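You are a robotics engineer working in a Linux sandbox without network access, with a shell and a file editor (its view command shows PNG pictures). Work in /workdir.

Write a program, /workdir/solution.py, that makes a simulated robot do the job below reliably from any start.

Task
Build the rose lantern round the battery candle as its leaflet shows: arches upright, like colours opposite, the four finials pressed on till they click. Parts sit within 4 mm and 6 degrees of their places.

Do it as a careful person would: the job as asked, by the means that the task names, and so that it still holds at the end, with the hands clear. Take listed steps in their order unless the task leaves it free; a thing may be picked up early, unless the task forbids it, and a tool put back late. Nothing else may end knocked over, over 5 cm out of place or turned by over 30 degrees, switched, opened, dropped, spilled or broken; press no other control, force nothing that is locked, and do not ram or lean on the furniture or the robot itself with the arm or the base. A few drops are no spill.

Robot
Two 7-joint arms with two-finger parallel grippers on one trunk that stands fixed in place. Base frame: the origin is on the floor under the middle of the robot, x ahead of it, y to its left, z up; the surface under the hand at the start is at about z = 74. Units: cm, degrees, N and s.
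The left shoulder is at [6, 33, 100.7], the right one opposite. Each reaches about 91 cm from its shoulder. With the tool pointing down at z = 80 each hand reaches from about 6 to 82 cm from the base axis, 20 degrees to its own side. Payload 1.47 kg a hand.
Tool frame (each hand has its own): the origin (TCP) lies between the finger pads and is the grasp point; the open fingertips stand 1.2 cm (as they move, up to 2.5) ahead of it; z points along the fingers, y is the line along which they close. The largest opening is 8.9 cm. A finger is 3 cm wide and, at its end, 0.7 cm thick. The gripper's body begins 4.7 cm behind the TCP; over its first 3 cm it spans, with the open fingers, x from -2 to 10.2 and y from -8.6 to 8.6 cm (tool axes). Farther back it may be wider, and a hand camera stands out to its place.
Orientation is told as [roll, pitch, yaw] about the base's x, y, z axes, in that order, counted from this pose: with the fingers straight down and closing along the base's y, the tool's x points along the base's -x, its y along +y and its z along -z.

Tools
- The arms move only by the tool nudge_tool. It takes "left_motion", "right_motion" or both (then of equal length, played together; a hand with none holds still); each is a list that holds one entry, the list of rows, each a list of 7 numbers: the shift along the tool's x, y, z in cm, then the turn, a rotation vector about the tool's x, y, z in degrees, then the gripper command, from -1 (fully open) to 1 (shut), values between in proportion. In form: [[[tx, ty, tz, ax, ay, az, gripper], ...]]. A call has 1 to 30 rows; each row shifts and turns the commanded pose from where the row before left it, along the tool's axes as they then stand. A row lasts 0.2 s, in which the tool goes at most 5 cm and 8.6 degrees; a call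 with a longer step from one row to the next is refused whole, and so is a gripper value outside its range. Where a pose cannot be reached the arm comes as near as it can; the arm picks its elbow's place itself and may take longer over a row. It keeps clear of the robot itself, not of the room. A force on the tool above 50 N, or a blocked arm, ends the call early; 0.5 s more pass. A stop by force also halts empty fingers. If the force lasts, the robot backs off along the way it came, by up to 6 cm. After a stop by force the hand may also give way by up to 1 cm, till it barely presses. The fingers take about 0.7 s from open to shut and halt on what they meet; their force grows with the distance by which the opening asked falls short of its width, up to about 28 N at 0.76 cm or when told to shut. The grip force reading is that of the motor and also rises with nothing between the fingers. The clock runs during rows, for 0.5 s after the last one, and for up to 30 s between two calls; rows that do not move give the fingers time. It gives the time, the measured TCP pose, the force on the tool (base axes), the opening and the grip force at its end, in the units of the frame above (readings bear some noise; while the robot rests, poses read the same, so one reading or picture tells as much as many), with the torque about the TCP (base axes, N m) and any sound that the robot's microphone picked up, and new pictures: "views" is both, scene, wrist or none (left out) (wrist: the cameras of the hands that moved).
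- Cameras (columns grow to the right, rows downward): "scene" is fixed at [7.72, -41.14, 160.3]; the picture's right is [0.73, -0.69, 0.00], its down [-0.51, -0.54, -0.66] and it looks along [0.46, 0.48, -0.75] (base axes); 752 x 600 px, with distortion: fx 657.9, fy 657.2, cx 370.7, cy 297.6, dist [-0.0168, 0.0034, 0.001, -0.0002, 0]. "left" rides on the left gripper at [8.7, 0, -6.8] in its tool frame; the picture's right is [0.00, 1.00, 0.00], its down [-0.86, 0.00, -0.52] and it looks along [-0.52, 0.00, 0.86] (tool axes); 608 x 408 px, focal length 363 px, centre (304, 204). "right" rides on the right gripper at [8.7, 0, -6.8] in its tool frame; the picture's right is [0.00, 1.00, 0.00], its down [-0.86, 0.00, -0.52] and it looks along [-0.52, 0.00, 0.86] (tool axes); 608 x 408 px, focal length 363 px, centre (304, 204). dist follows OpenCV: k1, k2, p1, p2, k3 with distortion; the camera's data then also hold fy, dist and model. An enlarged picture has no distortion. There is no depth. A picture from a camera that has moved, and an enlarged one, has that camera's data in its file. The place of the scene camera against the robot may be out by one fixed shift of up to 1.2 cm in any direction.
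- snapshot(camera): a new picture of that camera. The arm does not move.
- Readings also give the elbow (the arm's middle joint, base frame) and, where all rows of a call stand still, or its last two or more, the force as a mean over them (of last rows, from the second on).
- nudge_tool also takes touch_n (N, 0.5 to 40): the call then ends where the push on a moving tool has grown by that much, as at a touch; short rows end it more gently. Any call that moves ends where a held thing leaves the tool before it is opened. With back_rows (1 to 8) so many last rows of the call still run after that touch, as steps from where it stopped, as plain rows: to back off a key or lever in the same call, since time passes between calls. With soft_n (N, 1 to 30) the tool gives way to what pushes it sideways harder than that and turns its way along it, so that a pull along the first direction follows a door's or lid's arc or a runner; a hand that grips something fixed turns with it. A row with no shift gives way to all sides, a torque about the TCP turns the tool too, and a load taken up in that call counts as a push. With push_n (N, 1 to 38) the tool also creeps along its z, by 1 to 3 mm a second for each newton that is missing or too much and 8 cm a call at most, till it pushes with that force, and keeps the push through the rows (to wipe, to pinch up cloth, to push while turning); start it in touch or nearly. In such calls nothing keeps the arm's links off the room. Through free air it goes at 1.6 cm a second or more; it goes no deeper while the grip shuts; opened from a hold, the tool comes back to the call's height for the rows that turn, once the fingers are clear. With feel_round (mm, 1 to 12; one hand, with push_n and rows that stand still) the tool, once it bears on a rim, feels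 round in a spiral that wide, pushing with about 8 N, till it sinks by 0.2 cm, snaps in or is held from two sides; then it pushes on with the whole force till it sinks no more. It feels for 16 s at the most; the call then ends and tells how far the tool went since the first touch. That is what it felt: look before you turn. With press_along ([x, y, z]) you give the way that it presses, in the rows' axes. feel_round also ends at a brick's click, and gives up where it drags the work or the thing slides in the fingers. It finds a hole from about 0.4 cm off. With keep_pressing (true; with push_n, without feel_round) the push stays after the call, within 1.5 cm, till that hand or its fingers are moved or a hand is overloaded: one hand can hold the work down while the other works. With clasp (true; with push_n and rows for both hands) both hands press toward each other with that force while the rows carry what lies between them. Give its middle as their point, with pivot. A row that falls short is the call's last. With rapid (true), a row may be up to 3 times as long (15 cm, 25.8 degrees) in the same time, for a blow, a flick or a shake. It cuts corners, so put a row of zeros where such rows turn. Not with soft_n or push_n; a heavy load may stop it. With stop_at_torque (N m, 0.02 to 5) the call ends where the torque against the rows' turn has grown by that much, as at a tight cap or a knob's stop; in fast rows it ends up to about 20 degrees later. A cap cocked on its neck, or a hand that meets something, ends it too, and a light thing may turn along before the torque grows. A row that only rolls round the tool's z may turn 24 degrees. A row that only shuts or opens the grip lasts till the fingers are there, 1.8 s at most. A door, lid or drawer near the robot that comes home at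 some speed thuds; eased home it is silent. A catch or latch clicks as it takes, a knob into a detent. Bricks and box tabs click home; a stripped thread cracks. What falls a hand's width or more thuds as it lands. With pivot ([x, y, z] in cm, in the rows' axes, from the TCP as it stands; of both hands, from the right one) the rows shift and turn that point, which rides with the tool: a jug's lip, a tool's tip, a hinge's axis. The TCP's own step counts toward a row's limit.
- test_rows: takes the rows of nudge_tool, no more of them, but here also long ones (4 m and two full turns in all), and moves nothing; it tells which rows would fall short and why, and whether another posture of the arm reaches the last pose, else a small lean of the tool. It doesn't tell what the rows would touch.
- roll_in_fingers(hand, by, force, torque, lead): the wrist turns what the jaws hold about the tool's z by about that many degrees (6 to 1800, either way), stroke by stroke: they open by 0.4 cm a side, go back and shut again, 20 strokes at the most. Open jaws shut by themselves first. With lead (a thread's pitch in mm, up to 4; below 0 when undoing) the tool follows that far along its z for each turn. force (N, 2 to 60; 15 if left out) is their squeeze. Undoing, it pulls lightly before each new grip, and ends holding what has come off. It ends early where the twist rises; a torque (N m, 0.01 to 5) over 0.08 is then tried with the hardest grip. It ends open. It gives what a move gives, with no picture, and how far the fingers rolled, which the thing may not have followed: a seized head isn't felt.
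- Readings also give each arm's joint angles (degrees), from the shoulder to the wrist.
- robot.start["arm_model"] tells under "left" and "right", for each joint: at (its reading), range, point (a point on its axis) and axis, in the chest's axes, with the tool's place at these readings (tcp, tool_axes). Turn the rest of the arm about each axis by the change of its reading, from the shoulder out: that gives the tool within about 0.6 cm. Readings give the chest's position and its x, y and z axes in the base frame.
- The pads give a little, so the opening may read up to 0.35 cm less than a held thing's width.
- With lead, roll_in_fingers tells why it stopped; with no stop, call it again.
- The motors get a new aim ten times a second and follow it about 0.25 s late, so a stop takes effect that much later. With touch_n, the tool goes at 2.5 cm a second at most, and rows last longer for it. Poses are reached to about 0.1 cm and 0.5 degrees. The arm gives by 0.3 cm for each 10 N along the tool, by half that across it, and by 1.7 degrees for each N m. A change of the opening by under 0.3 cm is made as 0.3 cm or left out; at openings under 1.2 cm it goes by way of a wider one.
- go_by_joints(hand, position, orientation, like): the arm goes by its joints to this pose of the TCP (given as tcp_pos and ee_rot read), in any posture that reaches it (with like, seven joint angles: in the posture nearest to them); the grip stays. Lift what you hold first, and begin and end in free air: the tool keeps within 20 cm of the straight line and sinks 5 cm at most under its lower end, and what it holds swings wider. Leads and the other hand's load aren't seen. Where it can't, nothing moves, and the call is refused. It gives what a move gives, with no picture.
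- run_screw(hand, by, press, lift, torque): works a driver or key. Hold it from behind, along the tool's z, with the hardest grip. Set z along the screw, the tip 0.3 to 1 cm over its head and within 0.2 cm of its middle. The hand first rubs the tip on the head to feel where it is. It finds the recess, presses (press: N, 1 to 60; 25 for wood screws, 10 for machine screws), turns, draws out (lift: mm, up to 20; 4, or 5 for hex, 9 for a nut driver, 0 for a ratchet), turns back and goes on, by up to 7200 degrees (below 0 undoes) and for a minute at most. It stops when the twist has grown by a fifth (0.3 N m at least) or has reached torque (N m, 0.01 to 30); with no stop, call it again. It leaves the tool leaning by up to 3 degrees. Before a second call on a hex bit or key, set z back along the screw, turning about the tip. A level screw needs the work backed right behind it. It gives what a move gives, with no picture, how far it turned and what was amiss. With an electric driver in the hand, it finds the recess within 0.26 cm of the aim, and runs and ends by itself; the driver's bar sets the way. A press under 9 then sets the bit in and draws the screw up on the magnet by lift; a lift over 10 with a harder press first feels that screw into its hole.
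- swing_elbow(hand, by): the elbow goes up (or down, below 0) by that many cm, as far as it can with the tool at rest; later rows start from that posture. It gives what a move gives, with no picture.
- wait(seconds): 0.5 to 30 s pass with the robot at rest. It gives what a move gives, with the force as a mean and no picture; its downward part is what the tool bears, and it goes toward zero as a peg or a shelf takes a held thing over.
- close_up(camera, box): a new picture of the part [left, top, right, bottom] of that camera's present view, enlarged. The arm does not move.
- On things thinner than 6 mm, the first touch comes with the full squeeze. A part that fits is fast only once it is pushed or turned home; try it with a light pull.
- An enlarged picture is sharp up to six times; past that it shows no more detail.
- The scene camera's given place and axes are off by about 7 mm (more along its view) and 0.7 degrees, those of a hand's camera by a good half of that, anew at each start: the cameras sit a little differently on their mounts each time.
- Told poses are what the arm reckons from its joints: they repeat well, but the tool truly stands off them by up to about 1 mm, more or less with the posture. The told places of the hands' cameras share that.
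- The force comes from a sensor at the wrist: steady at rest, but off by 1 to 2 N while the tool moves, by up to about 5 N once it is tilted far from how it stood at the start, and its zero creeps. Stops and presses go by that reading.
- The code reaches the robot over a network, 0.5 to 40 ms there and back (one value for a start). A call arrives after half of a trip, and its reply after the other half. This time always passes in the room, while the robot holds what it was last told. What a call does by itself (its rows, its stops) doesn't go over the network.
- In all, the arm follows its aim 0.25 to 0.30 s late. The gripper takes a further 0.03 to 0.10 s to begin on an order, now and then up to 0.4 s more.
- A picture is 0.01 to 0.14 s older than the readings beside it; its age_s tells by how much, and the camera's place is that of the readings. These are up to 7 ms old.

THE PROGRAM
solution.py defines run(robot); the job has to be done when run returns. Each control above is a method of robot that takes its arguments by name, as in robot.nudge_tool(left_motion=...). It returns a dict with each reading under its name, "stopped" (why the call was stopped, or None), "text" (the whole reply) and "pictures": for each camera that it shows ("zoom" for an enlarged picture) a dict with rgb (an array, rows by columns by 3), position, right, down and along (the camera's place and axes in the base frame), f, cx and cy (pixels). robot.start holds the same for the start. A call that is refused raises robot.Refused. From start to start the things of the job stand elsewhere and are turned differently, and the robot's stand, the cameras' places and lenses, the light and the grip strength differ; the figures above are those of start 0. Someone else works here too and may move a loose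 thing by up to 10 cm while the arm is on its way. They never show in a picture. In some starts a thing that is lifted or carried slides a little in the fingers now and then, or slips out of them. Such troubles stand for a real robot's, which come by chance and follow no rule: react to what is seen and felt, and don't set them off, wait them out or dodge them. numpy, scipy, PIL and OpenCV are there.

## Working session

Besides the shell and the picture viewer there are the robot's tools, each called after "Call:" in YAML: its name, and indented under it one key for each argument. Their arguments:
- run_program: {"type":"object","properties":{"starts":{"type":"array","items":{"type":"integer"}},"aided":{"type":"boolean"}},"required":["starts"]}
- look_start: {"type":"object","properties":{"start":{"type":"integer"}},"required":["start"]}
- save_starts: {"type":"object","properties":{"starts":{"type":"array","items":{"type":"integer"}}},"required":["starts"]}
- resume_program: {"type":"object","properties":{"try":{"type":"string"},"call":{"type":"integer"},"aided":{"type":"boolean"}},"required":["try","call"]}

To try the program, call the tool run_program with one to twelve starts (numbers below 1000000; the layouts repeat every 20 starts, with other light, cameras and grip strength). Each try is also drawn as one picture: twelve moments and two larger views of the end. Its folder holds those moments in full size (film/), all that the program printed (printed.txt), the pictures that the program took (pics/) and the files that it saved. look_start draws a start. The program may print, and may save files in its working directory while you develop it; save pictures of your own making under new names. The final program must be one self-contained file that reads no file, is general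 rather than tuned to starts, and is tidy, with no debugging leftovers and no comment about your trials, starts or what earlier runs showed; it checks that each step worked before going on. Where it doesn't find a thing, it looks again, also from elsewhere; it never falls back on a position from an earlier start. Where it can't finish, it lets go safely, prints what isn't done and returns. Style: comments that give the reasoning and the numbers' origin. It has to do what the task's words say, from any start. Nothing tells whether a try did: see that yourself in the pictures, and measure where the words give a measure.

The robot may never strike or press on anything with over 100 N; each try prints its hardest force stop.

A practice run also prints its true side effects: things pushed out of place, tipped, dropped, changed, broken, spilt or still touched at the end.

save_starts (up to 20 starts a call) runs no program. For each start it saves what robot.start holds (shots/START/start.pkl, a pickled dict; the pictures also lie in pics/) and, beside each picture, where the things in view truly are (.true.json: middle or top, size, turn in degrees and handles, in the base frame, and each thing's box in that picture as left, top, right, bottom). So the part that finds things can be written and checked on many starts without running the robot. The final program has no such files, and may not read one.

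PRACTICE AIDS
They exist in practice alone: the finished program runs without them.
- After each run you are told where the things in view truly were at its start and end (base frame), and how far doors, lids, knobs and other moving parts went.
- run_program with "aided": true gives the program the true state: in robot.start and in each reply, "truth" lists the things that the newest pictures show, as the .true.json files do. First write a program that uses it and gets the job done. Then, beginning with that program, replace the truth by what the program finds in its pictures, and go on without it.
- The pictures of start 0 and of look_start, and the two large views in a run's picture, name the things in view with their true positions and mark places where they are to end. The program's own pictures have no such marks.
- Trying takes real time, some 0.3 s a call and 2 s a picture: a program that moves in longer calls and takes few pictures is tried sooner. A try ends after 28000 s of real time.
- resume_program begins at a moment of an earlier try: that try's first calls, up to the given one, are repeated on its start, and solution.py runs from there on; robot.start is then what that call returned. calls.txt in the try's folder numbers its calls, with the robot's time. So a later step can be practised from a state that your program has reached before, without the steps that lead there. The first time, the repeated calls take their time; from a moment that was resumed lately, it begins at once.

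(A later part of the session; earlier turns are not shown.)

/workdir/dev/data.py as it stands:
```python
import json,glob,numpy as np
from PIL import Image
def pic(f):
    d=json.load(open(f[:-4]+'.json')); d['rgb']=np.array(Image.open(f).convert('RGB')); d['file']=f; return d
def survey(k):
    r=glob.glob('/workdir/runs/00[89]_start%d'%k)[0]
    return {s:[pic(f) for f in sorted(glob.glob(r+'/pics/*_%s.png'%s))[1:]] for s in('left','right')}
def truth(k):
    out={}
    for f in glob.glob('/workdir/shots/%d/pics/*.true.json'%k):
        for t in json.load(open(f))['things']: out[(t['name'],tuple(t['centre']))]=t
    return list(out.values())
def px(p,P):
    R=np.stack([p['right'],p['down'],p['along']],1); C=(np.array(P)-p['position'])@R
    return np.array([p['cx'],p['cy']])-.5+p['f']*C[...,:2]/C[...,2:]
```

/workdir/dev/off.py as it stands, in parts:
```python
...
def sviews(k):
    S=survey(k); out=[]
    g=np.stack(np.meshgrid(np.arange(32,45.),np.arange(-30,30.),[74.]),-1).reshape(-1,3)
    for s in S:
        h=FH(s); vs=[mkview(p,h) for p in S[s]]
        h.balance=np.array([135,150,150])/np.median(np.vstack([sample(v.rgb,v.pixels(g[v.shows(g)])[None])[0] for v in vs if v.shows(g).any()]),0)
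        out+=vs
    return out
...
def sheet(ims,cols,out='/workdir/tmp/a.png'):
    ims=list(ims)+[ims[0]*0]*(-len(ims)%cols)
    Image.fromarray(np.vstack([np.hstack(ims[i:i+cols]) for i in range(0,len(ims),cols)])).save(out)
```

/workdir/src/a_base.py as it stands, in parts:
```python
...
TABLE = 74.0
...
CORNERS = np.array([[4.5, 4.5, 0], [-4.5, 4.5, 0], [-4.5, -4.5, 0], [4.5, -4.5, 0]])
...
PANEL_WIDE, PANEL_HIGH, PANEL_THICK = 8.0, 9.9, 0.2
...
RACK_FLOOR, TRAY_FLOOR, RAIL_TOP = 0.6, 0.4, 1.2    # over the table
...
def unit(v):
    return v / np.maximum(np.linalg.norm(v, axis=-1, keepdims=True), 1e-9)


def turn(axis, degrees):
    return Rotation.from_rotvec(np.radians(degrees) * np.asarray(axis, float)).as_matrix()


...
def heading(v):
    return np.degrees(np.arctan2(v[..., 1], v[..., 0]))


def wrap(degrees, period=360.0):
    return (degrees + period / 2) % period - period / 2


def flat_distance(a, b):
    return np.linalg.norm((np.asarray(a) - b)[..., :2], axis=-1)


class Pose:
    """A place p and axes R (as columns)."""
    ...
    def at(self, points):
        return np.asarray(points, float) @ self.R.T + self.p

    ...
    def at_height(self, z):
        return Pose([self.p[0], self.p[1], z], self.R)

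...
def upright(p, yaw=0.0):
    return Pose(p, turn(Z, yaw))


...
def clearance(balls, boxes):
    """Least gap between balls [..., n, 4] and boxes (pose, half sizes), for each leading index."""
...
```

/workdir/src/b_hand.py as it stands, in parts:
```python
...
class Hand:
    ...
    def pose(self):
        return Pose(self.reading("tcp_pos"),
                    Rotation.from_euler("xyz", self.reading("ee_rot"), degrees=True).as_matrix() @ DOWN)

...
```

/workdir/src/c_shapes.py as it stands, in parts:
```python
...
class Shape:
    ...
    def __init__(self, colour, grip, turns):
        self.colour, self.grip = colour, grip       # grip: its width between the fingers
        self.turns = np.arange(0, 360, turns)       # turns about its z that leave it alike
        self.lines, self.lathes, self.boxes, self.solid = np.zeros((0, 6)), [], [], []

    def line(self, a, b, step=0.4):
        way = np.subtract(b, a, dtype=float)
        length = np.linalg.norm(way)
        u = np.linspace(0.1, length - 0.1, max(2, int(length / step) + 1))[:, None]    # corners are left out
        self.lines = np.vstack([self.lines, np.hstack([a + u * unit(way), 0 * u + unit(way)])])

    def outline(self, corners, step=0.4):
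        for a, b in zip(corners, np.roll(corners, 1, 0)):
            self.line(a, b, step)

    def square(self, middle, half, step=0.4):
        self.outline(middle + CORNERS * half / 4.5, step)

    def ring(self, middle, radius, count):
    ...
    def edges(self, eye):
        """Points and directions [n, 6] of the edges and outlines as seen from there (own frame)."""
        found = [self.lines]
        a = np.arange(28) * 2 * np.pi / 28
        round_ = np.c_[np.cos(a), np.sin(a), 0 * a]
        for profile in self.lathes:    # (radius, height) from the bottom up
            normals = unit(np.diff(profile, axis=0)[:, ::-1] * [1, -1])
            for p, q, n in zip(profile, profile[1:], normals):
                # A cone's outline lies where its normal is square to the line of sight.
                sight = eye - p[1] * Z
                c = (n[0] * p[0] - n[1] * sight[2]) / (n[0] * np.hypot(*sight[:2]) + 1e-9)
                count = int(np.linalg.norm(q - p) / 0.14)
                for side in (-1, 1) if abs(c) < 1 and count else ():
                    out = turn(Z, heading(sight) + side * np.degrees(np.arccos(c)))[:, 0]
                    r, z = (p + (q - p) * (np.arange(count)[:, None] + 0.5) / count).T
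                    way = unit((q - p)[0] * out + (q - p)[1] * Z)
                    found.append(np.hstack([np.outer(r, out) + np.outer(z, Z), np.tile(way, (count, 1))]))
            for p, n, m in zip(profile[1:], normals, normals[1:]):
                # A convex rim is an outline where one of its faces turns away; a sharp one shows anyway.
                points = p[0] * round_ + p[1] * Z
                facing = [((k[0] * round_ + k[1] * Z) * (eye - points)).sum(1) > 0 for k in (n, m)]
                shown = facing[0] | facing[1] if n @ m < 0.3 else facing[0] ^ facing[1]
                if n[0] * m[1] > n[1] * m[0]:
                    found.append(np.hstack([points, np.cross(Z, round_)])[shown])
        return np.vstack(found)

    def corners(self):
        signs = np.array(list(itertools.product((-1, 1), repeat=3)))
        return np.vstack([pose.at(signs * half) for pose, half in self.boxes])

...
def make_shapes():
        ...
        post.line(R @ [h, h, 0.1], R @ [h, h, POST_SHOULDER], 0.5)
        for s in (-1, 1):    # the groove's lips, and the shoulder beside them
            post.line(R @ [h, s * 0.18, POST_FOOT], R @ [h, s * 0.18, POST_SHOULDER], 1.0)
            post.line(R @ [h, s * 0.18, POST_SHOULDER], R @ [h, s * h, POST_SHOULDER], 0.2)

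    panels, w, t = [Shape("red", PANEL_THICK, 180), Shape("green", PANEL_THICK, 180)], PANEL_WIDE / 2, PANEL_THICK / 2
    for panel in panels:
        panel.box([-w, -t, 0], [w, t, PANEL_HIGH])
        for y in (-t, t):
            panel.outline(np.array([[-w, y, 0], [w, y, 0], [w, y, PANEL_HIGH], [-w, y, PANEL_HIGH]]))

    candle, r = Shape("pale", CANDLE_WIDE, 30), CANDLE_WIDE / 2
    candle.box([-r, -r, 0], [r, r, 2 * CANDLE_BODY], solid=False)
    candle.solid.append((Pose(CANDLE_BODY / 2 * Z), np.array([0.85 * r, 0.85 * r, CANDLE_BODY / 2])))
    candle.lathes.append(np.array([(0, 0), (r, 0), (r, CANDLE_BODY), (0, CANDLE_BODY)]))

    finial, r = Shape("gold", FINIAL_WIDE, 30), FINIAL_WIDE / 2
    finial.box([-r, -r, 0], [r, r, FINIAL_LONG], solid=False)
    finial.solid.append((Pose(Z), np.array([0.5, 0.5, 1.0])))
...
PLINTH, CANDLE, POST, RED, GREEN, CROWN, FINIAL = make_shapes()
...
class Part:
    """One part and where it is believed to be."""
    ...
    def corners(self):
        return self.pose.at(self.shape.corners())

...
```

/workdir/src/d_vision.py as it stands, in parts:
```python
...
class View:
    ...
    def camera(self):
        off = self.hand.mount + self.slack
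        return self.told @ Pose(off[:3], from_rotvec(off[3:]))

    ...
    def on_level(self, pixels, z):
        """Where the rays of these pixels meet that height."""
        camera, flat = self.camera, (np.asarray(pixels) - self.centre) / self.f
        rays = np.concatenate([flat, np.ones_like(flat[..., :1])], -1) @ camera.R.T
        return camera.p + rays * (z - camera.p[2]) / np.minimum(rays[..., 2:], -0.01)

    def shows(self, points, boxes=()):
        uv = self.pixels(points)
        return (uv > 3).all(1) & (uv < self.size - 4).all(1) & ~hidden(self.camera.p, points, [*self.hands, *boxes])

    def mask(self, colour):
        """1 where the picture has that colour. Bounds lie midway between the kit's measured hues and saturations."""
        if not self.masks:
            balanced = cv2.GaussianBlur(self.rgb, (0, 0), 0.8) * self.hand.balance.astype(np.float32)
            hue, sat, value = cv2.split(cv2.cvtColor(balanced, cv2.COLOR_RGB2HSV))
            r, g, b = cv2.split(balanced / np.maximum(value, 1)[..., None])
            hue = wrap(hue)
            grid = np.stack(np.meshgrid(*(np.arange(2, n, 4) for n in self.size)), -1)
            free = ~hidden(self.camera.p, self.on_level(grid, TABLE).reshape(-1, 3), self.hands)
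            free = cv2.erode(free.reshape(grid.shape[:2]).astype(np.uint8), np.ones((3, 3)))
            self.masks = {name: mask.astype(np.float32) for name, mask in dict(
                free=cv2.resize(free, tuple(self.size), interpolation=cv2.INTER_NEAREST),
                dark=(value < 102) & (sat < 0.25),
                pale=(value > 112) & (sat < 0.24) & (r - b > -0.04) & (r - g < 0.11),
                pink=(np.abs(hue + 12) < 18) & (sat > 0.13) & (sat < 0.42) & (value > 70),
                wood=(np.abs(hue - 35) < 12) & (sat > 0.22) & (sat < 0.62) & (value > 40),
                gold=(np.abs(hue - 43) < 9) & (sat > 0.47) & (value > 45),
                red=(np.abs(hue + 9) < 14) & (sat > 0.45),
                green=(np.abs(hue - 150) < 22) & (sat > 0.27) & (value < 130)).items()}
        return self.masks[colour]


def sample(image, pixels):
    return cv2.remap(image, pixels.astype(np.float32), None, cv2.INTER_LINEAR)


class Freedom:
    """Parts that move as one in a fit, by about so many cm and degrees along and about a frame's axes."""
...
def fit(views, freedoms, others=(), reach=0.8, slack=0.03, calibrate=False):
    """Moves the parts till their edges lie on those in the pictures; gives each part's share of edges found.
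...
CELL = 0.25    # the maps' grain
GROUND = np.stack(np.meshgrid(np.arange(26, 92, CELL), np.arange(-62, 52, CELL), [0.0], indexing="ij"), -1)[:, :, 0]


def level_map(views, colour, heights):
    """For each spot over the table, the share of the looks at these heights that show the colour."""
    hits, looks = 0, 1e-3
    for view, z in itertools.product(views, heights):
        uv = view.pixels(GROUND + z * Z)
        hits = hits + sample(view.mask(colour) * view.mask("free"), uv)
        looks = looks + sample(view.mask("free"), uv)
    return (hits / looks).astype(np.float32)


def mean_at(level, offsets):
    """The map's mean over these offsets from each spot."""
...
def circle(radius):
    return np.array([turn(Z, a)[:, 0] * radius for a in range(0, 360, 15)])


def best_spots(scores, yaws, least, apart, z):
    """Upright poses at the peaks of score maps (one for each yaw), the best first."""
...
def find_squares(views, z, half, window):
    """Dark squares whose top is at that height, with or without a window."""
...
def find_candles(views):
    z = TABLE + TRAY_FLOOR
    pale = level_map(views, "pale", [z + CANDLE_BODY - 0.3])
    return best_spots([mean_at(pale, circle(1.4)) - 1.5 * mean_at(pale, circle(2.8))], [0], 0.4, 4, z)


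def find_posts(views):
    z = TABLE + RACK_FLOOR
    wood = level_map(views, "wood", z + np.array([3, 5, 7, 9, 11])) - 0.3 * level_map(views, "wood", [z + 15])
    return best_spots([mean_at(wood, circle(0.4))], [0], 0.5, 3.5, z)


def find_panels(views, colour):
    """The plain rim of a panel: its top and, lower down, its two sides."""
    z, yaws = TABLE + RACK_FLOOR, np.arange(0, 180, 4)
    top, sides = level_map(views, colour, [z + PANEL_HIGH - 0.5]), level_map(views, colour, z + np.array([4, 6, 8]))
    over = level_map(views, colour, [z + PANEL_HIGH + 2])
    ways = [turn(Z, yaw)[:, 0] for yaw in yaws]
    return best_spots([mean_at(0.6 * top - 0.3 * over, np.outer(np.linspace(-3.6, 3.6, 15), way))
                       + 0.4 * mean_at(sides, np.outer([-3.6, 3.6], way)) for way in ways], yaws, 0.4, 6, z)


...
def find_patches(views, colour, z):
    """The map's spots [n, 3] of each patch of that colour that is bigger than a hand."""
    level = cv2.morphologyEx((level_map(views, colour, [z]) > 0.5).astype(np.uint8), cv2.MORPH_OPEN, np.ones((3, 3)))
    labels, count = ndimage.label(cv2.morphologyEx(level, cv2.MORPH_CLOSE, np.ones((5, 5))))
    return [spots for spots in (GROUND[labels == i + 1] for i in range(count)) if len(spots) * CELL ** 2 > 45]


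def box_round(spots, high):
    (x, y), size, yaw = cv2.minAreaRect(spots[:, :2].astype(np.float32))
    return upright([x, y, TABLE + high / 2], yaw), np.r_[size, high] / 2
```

```bash
cd /workdir && python - <<'E'
s=open('src/d_vision.py').read()
s=s.replace("return best_spots([mean_at(wood, circle(0.4))], [0], 0.5, 3.5, z)","return best_spots([mean_at(wood, circle(0.4)) - mean_at(wood, circle(2.6))], [0], 0.4, 3.5, z)")
s=s.replace("""    over = level_map(views, colour, [z + PANEL_HIGH + 2])
    ways = [turn(Z, yaw)[:, 0] for yaw in yaws]
    return best_spots([mean_at(0.6 * top - 0.3 * over, np.outer(np.linspace(-3.6, 3.6, 15), way))
                       + 0.4 * mean_at(sides, np.outer([-3.6, 3.6], way)) for way in ways], yaws, 0.4, 6, z)""",
"""    top = 0.6 * top - 0.3 * level_map(views, colour, [z + PANEL_HIGH + 2])
    ways = [turn(Z, yaw)[:, 0] for yaw in yaws]
    return best_spots([mean_at(top, np.outer(np.linspace(-3.6, 3.6, 15), way))
                       + 0.4 * mean_at(sides, np.outer([-3.6, 3.6], way)) for way in ways], yaws, 0.33, 6, z)""")
open('src/d_vision.py','w').write(s)
E
cat > tmp/d.py <<'E'
exec(open('dev/off.py').read())
import time
for k in range(20):
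    V=sviews(k); T=truth(k); t0=time.time()
    # rough calibration on the plinth (and crown)
    pl=Part(PLINTH,find_squares(V,76.4,6.5,False)[0]); cr=Part(CROWN,find_squares(V,76.0,6,True)[0].at_height(75.2))
    for vs in (V[:3],V[3:]):
        v=max(vs,key=lambda v:v.shows(pl.corners()).sum()-flat_distance(v.camera.p,pl.pose.p)/50)
        p=Part(PLINTH,pl.pose); fit([v],[Freedom([p],[.5,.5,.1],[.3,.3,3])],reach=1.2)
        t=[t for t in T if t['name']=='lantern plinth'][0]
        v.hand.mount[:3]=(np.r_[t['centre'][:2],76.4]-p.pose.p)@v.told.R
    F={'lantern plinth':(PLINTH,find_squares(V,76.4,6.5,False)),'lantern crown':(CROWN,[p.at_height(75.2) for p in find_squares(V,76.0,6,True)]),'battery candle':(CANDLE,find_candles(V)),'grooved post':(POST,find_posts(V)),'red window panel':(RED,find_panels(V,'red')),'green window panel':(GREEN,find_panels(V,'green'))}
    line=''
    for n,(sh,ps) in F.items():
        tt=[t for t in T if t['name']==n]; line+=' | '+sh.colour
        used=set(); bad=[0]
        for p in ps:
            part=Part(sh,p); vs=sorted(V,key=lambda v:-v.shows(part.corners()).mean()+flat_distance(v.camera.p,p.p)/60)[:3]
            for v in vs: v.slack[:]=0
            sup=fit(vs,[Freedom([part],[.4,.4,.1],{POST:[.7,.7,12],RED:[2,.5,3],GREEN:[2,.5,3]}.get(sh,[.3,.3,3]))],reach=1,slack=.08)[part]
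            d=[flat_distance(part.middle,np.array(t['centre'])) for t in tt]; i=int(np.argmin(d))
            if d[i]<2.5 and i not in used:
                used.add(i); line+=' %.1f/%d:%d'%(d[i],wrap(part.pose.yaw-tt[i]['yaw'],90)*(sh is not CANDLE),sup*100)
            else: bad.append(sup)
        line+=' X%d'%(100*max(bad))
        if len(used)<len(tt): line+=' MISS'
    print('%d %.0fs'%(k,time.time()-t0),line)
E
python tmp/d.py
```

```text
0 4s  | dark 0.0/0:96 X0 | dark 0.1/0:87 X37 | pale 0.1/0:90 X55 | wood 0.1/0:86 0.1/0:88 0.1/0:74 0.1/0:87 X0 | red 0.1/0:70 0.1/0:52 X35 | green 0.1/0:49 0.2/0:59 X21
1 4s  | dark 0.0/0:99 X0 | dark 0.1/0:89 X28 | pale 0.1/0:81 X49 | wood 0.1/0:82 0.0/0:86 0.0/0:85 0.1/0:89 X30 | red 0.1/0:66 0.1/0:52 X29 | green 0.0/0:50 0.1/0:55 X18
2 4s  | dark 0.0/0:94 X0 | dark 0.1/0:86 X33 | pale 0.0/0:81 X46 | wood 0.1/0:80 0.1/0:85 0.3/0:67 0.1/0:84 X57 | red 0.2/0:61 0.2/0:53 X16 | green 0.1/0:48 0.1/0:47 X0
3 4s  | dark 0.0/0:95 X0 | dark 0.1/0:81 X32 | pale 0.1/0:88 X58 | wood 0.1/0:78 0.2/0:87 0.1/0:84 0.1/0:74 X40 | red 0.2/-3:56 0.1/0:62 X25 | green 0.1/0:56 0.1/0:66 X12
4 4s  | dark 0.0/0:97 X0 | dark 0.1/0:79 X26 | pale 0.1/0:82 X57 | wood 0.1/0:83 0.1/0:89 0.1/0:81 0.2/0:89 X24 | red 0.0/0:61 0.1/0:60 X25 | green 0.1/0:62 0.2/0:72 X15
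5 4s  | dark 0.0/0:96 X0 | dark 0.1/0:87 X31 | pale 0.0/0:81 X46 | wood 0.0/0:81 0.1/0:74 0.1/0:85 0.0/0:75 X49 | red 0.1/0:63 0.0/0:53 X32 | green 0.1/0:55 0.0/0:52 X20
6 4s  | dark 0.0/0:98 X0 | dark 0.1/0:84 X12 | pale 0.1/0:82 X55 | wood 0.0/0:87 0.0/0:74 0.1/-1:84 0.2/-1:85 X0 | red 0.1/0:62 0.1/0:56 X30 | green 0.1/0:58 0.1/0:51 X15
7 4s  | dark 0.1/0:99 X30 | dark 0.0/0:87 X27 | pale 0.1/0:83 X57 | wood 0.2/0:78 0.1/0:85 0.1/0:78 0.2/0:84 X33 | red 0.2/-3:55 0.1/0:58 X35 | green 0.2/0:58 0.0/1:44 X20
8 5s  | dark 0.0/0:98 X0 | dark 0.0/0:79 X28 | pale 0.1/0:86 X61 | wood 0.1/0:88 0.2/0:78 0.3/0:79 0.1/0:83 X38 | red 0.1/0:58 0.1/0:63 X30 | green 0.1/0:57 0.2/0:64 X23
9 4s  | dark 0.0/0:87 X9 | dark 0.0/0:83 X23 | pale 0.2/0:71 X63 | wood 0.5/0:62 0.1/13:48 X32 MISS | red 0.5/0:45 0.4/-1:35 X16 | green 0.4/0:52 0.2/0:37 X12
10 4s  | dark 0.0/0:97 X0 | dark 0.1/0:85 X30 | pale 0.0/0:80 X62 | wood 0.1/0:76 0.2/0:89 0.1/0:81 0.1/0:77 X45 | red 0.1/0:61 0.0/0:72 X28 | green 0.1/0:61 0.1/0:65 X26
11 4s  | dark 0.0/0:96 X0 | dark 0.1/0:79 X27 | pale 0.1/0:85 X62 | wood 0.1/0:80 0.0/0:82 0.1/-2:73 0.0/-7:78 X12 | red 0.3/0:56 0.1/0:59 X26 | green 0.1/0:68 0.2/0:63 X12
12 4s  | dark 0.0/0:96 X0 | dark 0.1/0:78 X29 | pale 0.2/0:80 X53 | wood 0.1/0:82 0.1/0:83 0.2/0:81 0.0/0:86 X3 | red 0.1/0:51 0.1/0:58 X26 | green 0.1/0:57 0.2/0:61 X20
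13 4s  | dark 0.0/0:98 X0 | dark 0.1/0:87 X31 | pale 0.3/0:77 X54 | wood 0.1/0:82 0.1/0:88 0.1/0:85 0.1/0:85 X32 | red 0.1/0:60 0.1/0:46 X24 | green 0.0/0:54 0.1/0:55 X19
14 4s  | dark 0.0/0:93 X0 | dark 0.1/0:80 X27 | pale 0.1/0:84 X64 | wood 0.0/0:81 0.1/0:77 0.1/0:81 0.1/0:80 X18 | red 0.1/0:50 0.1/0:49 X27 | green 0.1/0:57 0.2/0:40 X14
15 4s  | dark 0.0/0:97 X0 | dark 0.1/0:79 X31 | pale 0.1/0:79 X59 | wood 0.1/0:89 0.2/0:83 0.1/0:78 0.1/0:80 X30 | red 0.1/0:65 0.1/0:65 X28 | green 0.0/0:58 0.2/0:67 X14
16 5s  | dark 0.0/0:96 X0 | dark 0.1/0:89 X24 | pale 0.0/0:91 X66 | wood 0.0/0:81 0.0/0:75 0.0/0:86 0.0/0:82 X45 | red 0.1/0:54 0.0/0:40 X5 | green 0.0/0:54 0.1/0:44 X0
17 5s  | dark 0.1/0:98 X0 | dark 0.1/0:82 X29 | pale 0.2/0:88 X73 | wood 0.2/0:85 0.2/0:75 0.2/0:74 0.2/1:81 X40 | red 0.2/-3:52 0.2/0:52 X30 | green 0.1/0:60 0.2/0:54 X20
18 4s  | dark 0.0/0:97 X0 | dark 0.1/0:79 X27 | pale 0.1/0:91 X58 | wood 0.2/0:85 0.2/0:74 0.2/-1:78 0.1/-1:77 X33 | red 0.1/0:62 0.1/0:49 X30 | green 0.1/0:49 0.1/0:47 X15
19 4s  | dark 0.0/0:94 X0 | dark 0.1/0:82 X33 | pale 0.1/0:83 X50 | wood 0.2/0:87 0.2/0:77 0.1/-1:83 0.2/-1:84 X0 | red 0.2/0:69 0.2/0:63 X30 | green 0.2/0:57 0.2/0:47 X17
```

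```bash
cd /workdir && python - <<'E'
s=open('src/c_shapes.py').read()
s=s.replace("self.lines, self.lathes, self.boxes, self.solid = np.zeros((0, 6)), [], [], []","self.lines, self.brims, self.lathes, self.boxes, self.solid = np.zeros((0, 6)), [], [], [], []")
s=s.replace('''    def line(self, a, b, step=0.4):
        way = np.subtract(b, a, dtype=float)
        length = np.linalg.norm(way)
        u = np.linspace(0.1, length - 0.1, max(2, int(length / step) + 1))[:, None]    # corners are left out
        self.lines = np.vstack([self.lines, np.hstack([a + u * unit(way), 0 * u + unit(way)])])

    def outline(self, corners, step=0.4):
        for a, b in zip(corners, np.roll(corners, 1, 0)):
            self.line(a, b, step)

    def square(self, middle, half, step=0.4):
        self.outline(middle + CORNERS * half / 4.5, step)
''','''    def line(self, a, b, step=0.4, faces=None):
        """With the normals of its two faces, a line counts only where it is part of the outline."""
        way = np.subtract(b, a, dtype=float)
        length = np.linalg.norm(way)
        u = np.linspace(0.1, length - 0.1, max(2, int(length / step) + 1))[:, None]    # corners are left out
        line = np.hstack([a + u * unit(way), 0 * u + unit(way)])
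        if faces:
            self.brims.append((line, faces))
        else:
            self.lines = np.vstack([self.lines, line])

    def square(self, middle, half, step=0.4):
        corners = middle + CORNERS * half / 4.5
        for a, b in zip(corners, np.roll(corners, 1, 0)):
            self.line(a, b, step)
''')
s=s.replace("        found = [self.lines]\n","""        found = [self.lines] + [line for line, (n, m) in self.brims
                                if ((eye - line[0, :3]) @ n > 0) != ((eye - line[0, :3]) @ m > 0)]
""")
s=s.replace("""        for y in (-t, t):
            panel.outline(np.array([[-w, y, 0], [w, y, 0], [w, y, PANEL_HIGH], [-w, y, PANEL_HIGH]]))
""","""        corners = np.array([[-w, 0, 0], [w, 0, 0], [w, 0, PANEL_HIGH], [-w, 0, PANEL_HIGH]])
        for (a, b), face in itertools.product(zip(corners, np.roll(corners, 1, 0)), (Y, -Y)):
            panel.line(a + t * face, b + t * face, 0.3, (face, np.cross(unit(b - a), Y)))
""")
open('src/c_shapes.py','w').write(s)
E
python - <<'E'
import os; os.chdir('/workdir')
exec(open('dev/off.py').read())
for l,(n,m) in RED.brims: print(l[0,:3],l[-1,:3],n,m)
V=sviews(9)
print([p.p for p in find_posts(V)])
ims=[]
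for v in (V[1],V[2],V[4],V[5]):
    ims.append(np.hstack([v.rgb.astype(np.uint8),(np.dstack([v.mask('wood'),v.mask('green'),v.mask('red')])*200+50*v.mask('free')[...,None]).astype(np.uint8)]))
sheet(ims,1)
E
```

```text
[-4.   0.1  0.1] [-4.   0.1  9.8] [0. 1. 0.] [-1.  0.  0.]
[-4.  -0.1  0.1] [-4.  -0.1  9.8] [-0. -1. -0.] [-1.  0.  0.]
[3.9 0.1 0. ] [-3.9  0.1  0. ] [0. 1. 0.] [ 0.  0. -1.]
[ 3.9 -0.1  0. ] [-3.9 -0.1  0. ] [-0. -1. -0.] [ 0.  0. -1.]
[4.  0.1 9.8] [4.  0.1 0.1] [0. 1. 0.] [ 1. -0.  0.]
[ 4.  -0.1  9.8] [ 4.  -0.1  0.1] [-0. -1. -0.] [ 1. -0.  0.]
[-3.9  0.1  9.9] [3.9 0.1 9.9] [0. 1. 0.] [0. 0. 1.]
[-3.9 -0.1  9.9] [ 3.9 -0.1  9.9] [-0. -1. -0.] [0. 0. 1.]
[array([34.   ,  5.875, 74.6  ]), array([33.15, -5.35, 74.6 ]), array([ 33.5  , -52.125,  74.6  ]), array([35.29166667, 51.20833333, 74.6       ]), array([34.41666667, 12.75      , 74.6       ]), array([ 28.625, -59.375,  74.6  ]), array([60.33333333,  1.91666667, 74.6       ]), array([75.125,  1.875, 74.6  ]), array([ 34.6875, -12.75  ,  74.6   ]), array([ 27.25, -24.5 ,  74.6 ]), array([65.16666667,  2.08333333, 74.6       ]), array([27.5  , -2.375, 74.6  ])]
```

View /workdir/tmp/a.png

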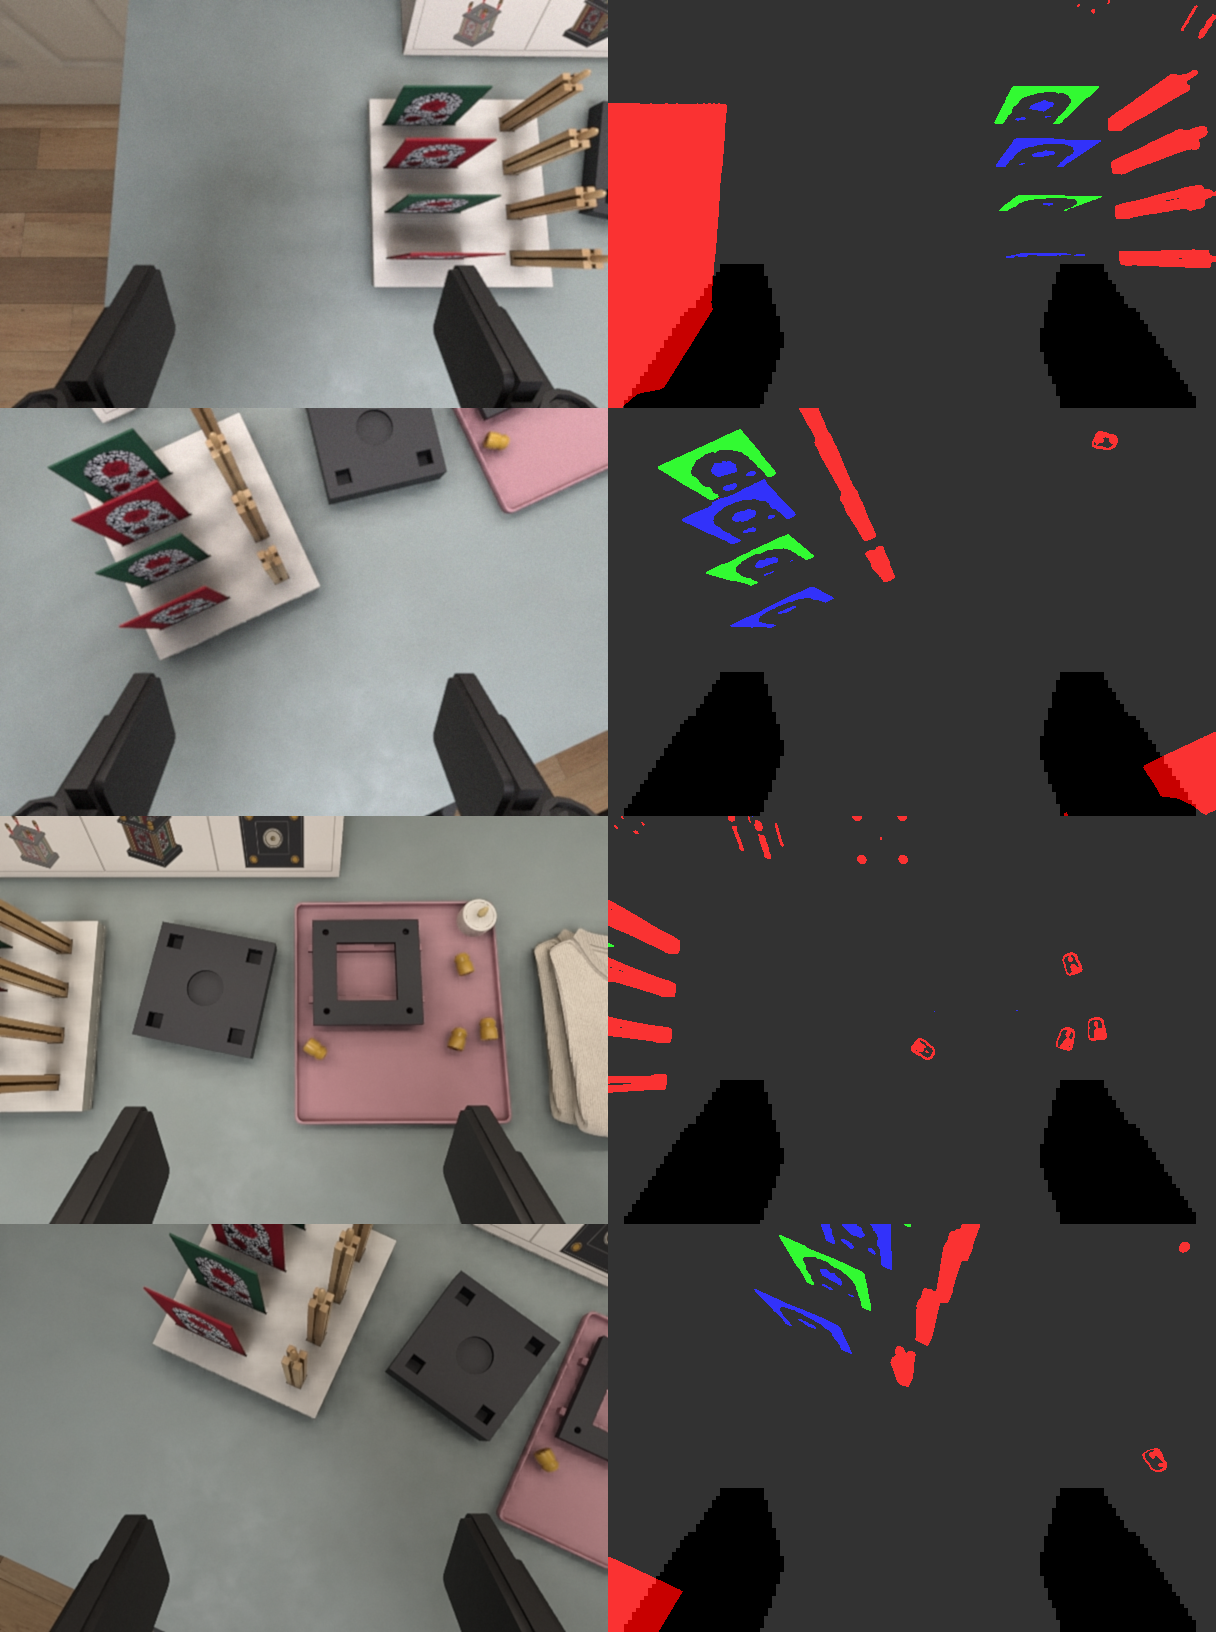

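```bash
cd /workdir && python - <<'E'
s=open('src/d_vision.py').read()
s=s.replace("""                dark=(value < 102) & (sat < 0.25),
""","""                teal=(r - b < -0.05) & (g - b > -0.07) & (sat < 0.22) & (value > 85),
                dark=(value < 102) & (sat < 0.25),
""")
s=s.replace("GROUND = np.stack(np.meshgrid(np.arange(26, 92, CELL)","GROUND = np.stack(np.meshgrid(np.arange(20, 96, CELL)")
s=s.replace('''def box_round(spots, high):''','''def keep_to_table(views):
    """Blanks what lies beyond the table's edges: the floor has the posts' colour."""
    table = np.zeros(GROUND.shape[:2], np.float32)
    spots = np.vstack([GROUND[0, :1], *find_patches(views, "teal", TABLE)])
    cv2.fillConvexPoly(table, cv2.convexHull(map_index(spots[1:] if len(spots) > 1 else spots).astype(np.int32)), 1)
    for view in views:
        pixels = np.stack(np.meshgrid(*map(np.arange, view.size)), -1)
        view.mask("free")[:] *= sample(table, map_index(view.on_level(pixels, TABLE)))


def box_round(spots, high):''')
s=s.replace('''def level_map(views''','''def map_index(points):
    """Column and row in a map."""
    return (points - GROUND[0, 0])[..., 1::-1] / CELL


def level_map(views''')
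s+='''

def find_scenery(views):
    """Boxes for the leaflet, the rack, the pile of shirts and the tray; and the leaflet's foot, if seen."""
    boxes = []
    holders = level_map(views, "red", [TABLE + 2]) + level_map(views, "green", [TABLE + 2])
    for spots in find_patches(views, "pale", TABLE + 1):
        pose, half = box_round(spots, 2)
        if spots[:, 0].max() > 86 and spots[:, 0].min() > 60:    # it runs on toward the wall
            boxes.append(leaflet_box(spots))
        elif half[:2].max() < 12.5 and half[:2].min() > 8:    # 19 by 21 cm and 2 high
            boxes.append((pose, half))
        else:
            boxes.append(box_round(spots, 6.5))
    return boxes
'''
open('src/d_vision.py','w').write(s)
E
cat > tmp/e.py <<'E'
exec(open('dev/off.py').read())
ims=[]
for k in range(20):
    V=sviews(k)
    pale=level_map(V,'pale',[75]); pink=level_map(V,'pink',[74.8]); teal=level_map(V,'teal',[74])
    im=(np.dstack([pink,pale,teal*.5])*255).astype(np.uint8)
    for col,z in (('pale',75),('pink',74.8)):
      for sp in find_patches(V,col,z):
        p,h=box_round(sp,2); c=map_index(p.at(CORNERS/4.5*h)); cv2.polylines(im,[c.astype(np.int32)],True,(255,255,255))
    ims.append(im[::-1,::-1])
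sheet(ims,4)
E
python tmp/e.py
```

```text
(no output)
```

View /workdir/tmp/a.png

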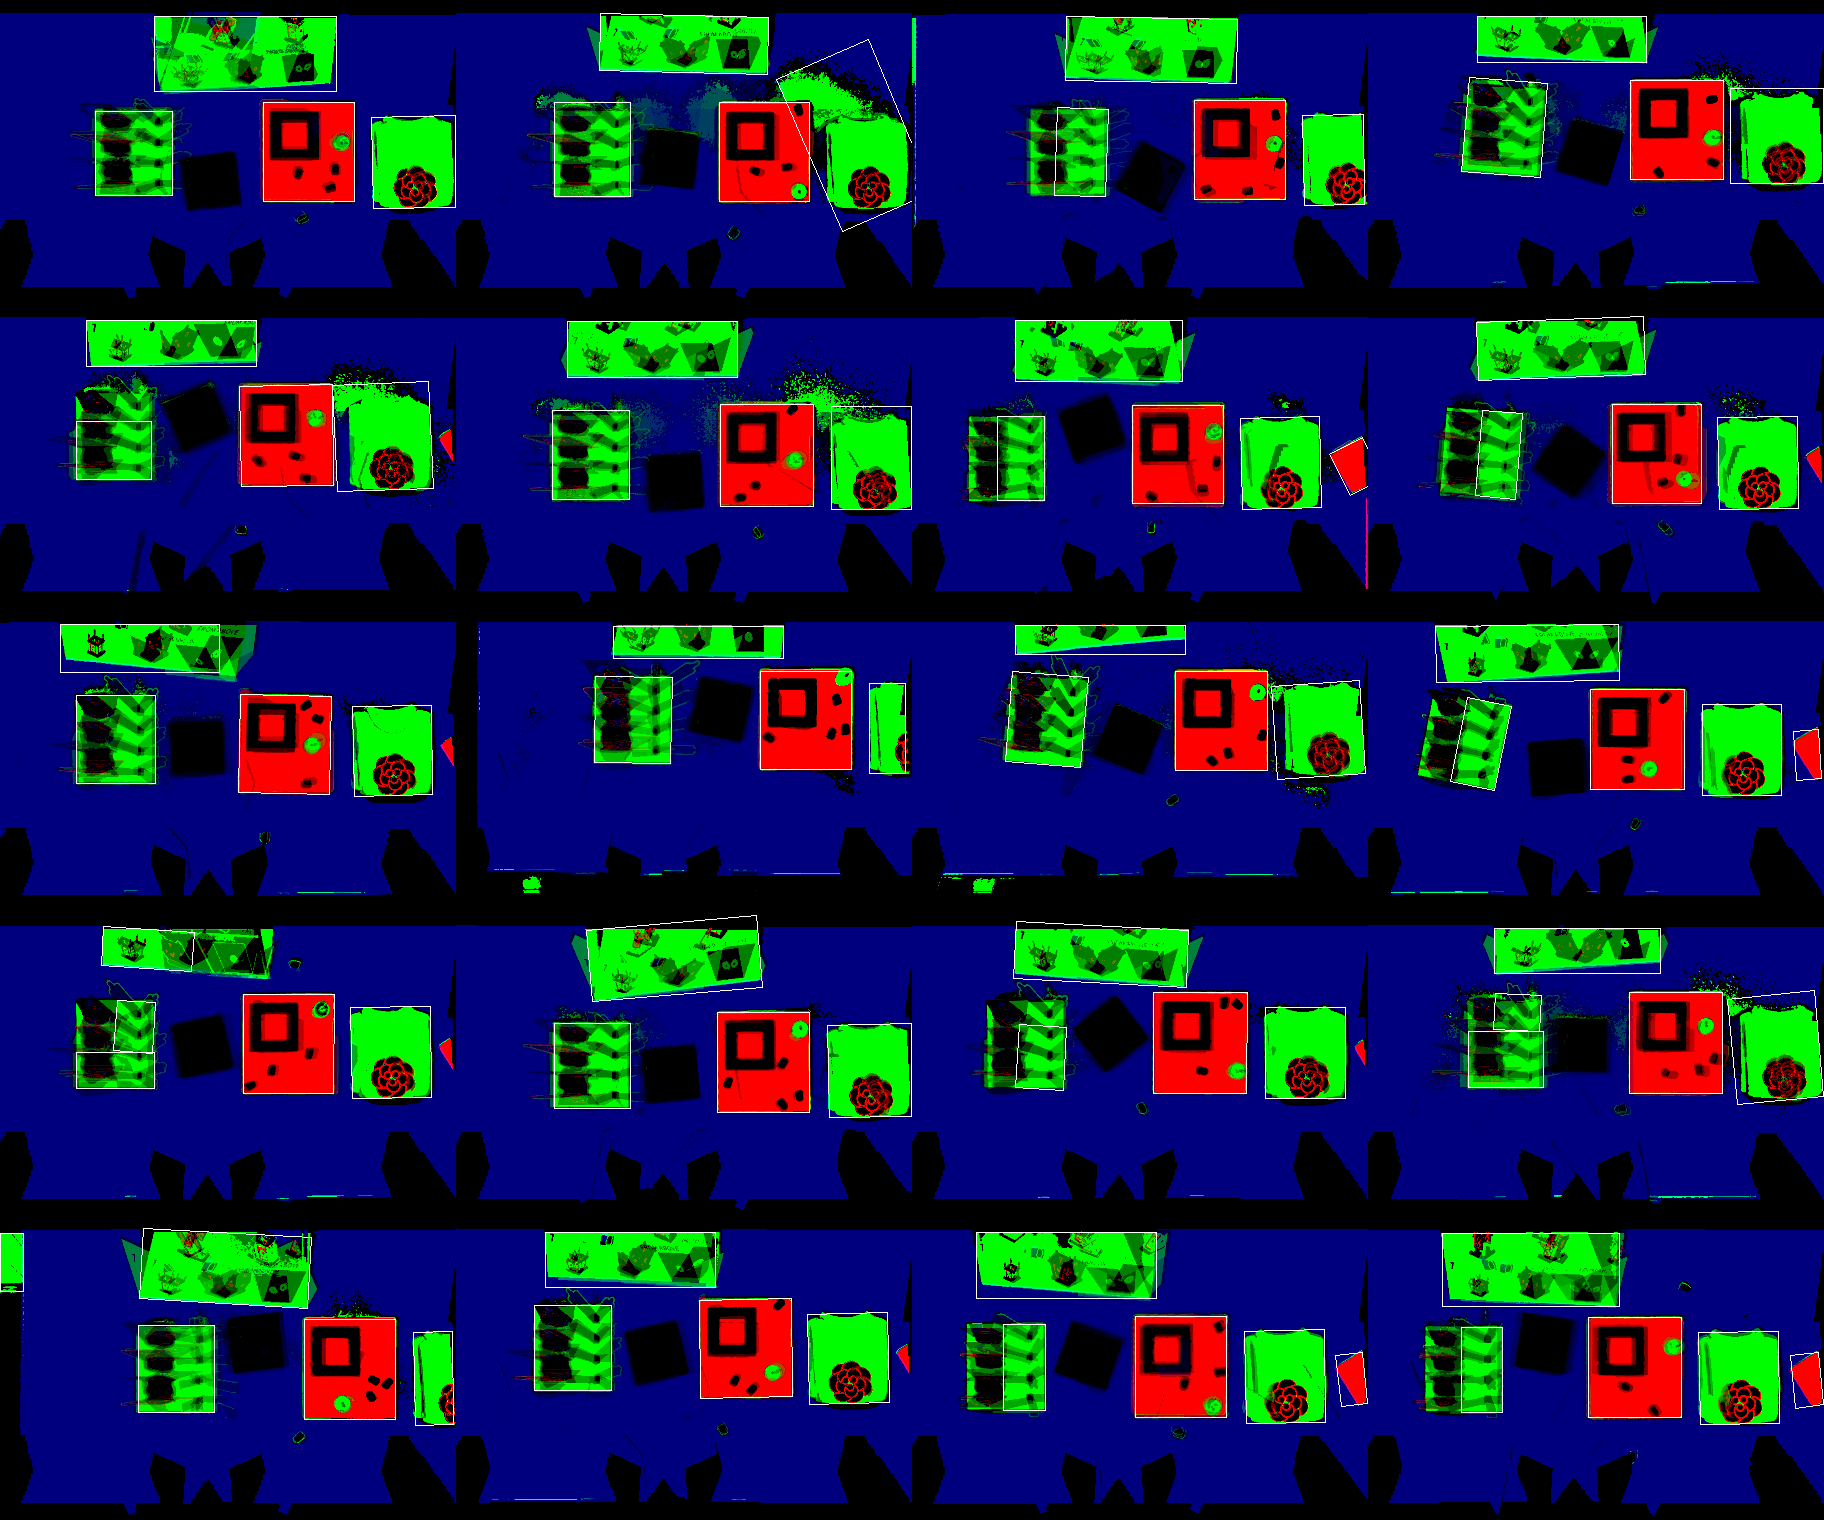

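```bash
cd /workdir && python - <<'E'
s=open('src/d_vision.py').read()
s=s.replace("""                pale=(value > 112) & (sat < 0.24) & (r - b > -0.04) & (r - g < 0.11),
""","""                pale=(value > 112) & (sat < 0.24) & (r - b > -0.04) & (r - g < 0.11),
                white=(value > 125) & (sat < 0.12) & (r - b > -0.025),
                cream=(value > 90) & (np.abs(hue - 45) < 22) & (sat > 0.08) & (sat < 0.24),
""")
s=s.replace("(level_map(views, colour, [z]) > 0.5)","(level_map(views, colour, [z]) > 0.3)")
s=s[:s.index("def find_scenery")]+'''def leaflet_box(spots):
    """The leaflet's board is 42 cm wide and 30 long, and leans back by about 30 degrees from the patch's near side."""
    hull = cv2.convexHull(spots[:, :2].astype(np.float32), clockwise=False)[:, 0]
    hull = cv2.approxPolyDP(hull[:, None], 0.8, True)[:, 0]
    a, b = max(zip(hull, np.roll(hull, -1, 0)), key=lambda side: side[0][1] - side[1][1] - side[0][0])
    foot = upright(np.r_[(a + b) / 2, TABLE], heading(a - b) - 90)
    half = np.array([3, max(np.linalg.norm(a - b) / 2, 21), 16])
    return foot @ Pose(0 * Z, turn(Y, 26)) @ Pose([half[0], 0, half[2]]), half


def find_scenery(views):
    """Boxes for what stands about (leaflet, rack, shirts, the tray's rim), and the tray's floor."""
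    boxes, floors = [], []
    for spots in find_patches(views, "white", TABLE + 0.5):
        pose, half = box_round(spots, 2)
        if spots[:, 0].min() > 60 and np.ptp(spots[:, 1]) > 28:
            boxes.append(leaflet_box(spots))
        elif half[:2].min() > 7:
            boxes.append((pose, half))
    standing = list(boxes)
    for spots in find_patches(views, "cream", TABLE + 4):
        pose, half = box_round(spots, 6.5)
        if not standing or clearance(np.r_[pose.p[:2], TABLE, 0][None], standing) > 8:
            boxes.append((pose, half))
    for spots in find_patches(views, "pink", TABLE + RAIL_TOP):
        pose, half = box_round(spots, RAIL_TOP)
        if np.abs(half[:2] - 12).max() < 2.5:    # the tray is 25 by 23 cm
            floors.append(box_round(spots, TRAY_FLOOR))
            for axis, s in itertools.product((X, Y), (-1, 1)):
                boxes.append((pose @ Pose(s * axis * (half - 0.4)), half * (1 - axis) + 0.25 * axis))
    return boxes, floors
'''
open('src/d_vision.py','w').write(s)
E
cat > tmp/e.py <<'E'
exec(open('dev/off.py').read())
ims=[]
for k in range(20):
    V=sviews(k); keep_to_table(V)
    im=(np.dstack([level_map(V,'cream',[78]),level_map(V,'white',[74.5]),.5*level_map(V,'teal',[74])])*200).astype(np.uint8)
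    B,F=find_scenery(V)
    for p,h in B:
        c=map_index(p.at(CORNERS/4.5*h-h*Z)); cv2.polylines(im,[c.astype(np.int32)],True,(255,255,255) if h[2]<2 else (255,255,0) if h[2]<5 else (255,0,255),2)
    for p in find_posts(V): cv2.circle(im,tuple(map_index(p.p).astype(int)),4,(255,128,0),-1)
    ims.append(cv2.resize(im[::-1,::-1],None,fx=.7,fy=.7,interpolation=cv2.INTER_AREA))
sheet(ims,5)
E
python tmp/e.py
```

```text
(no output)
```

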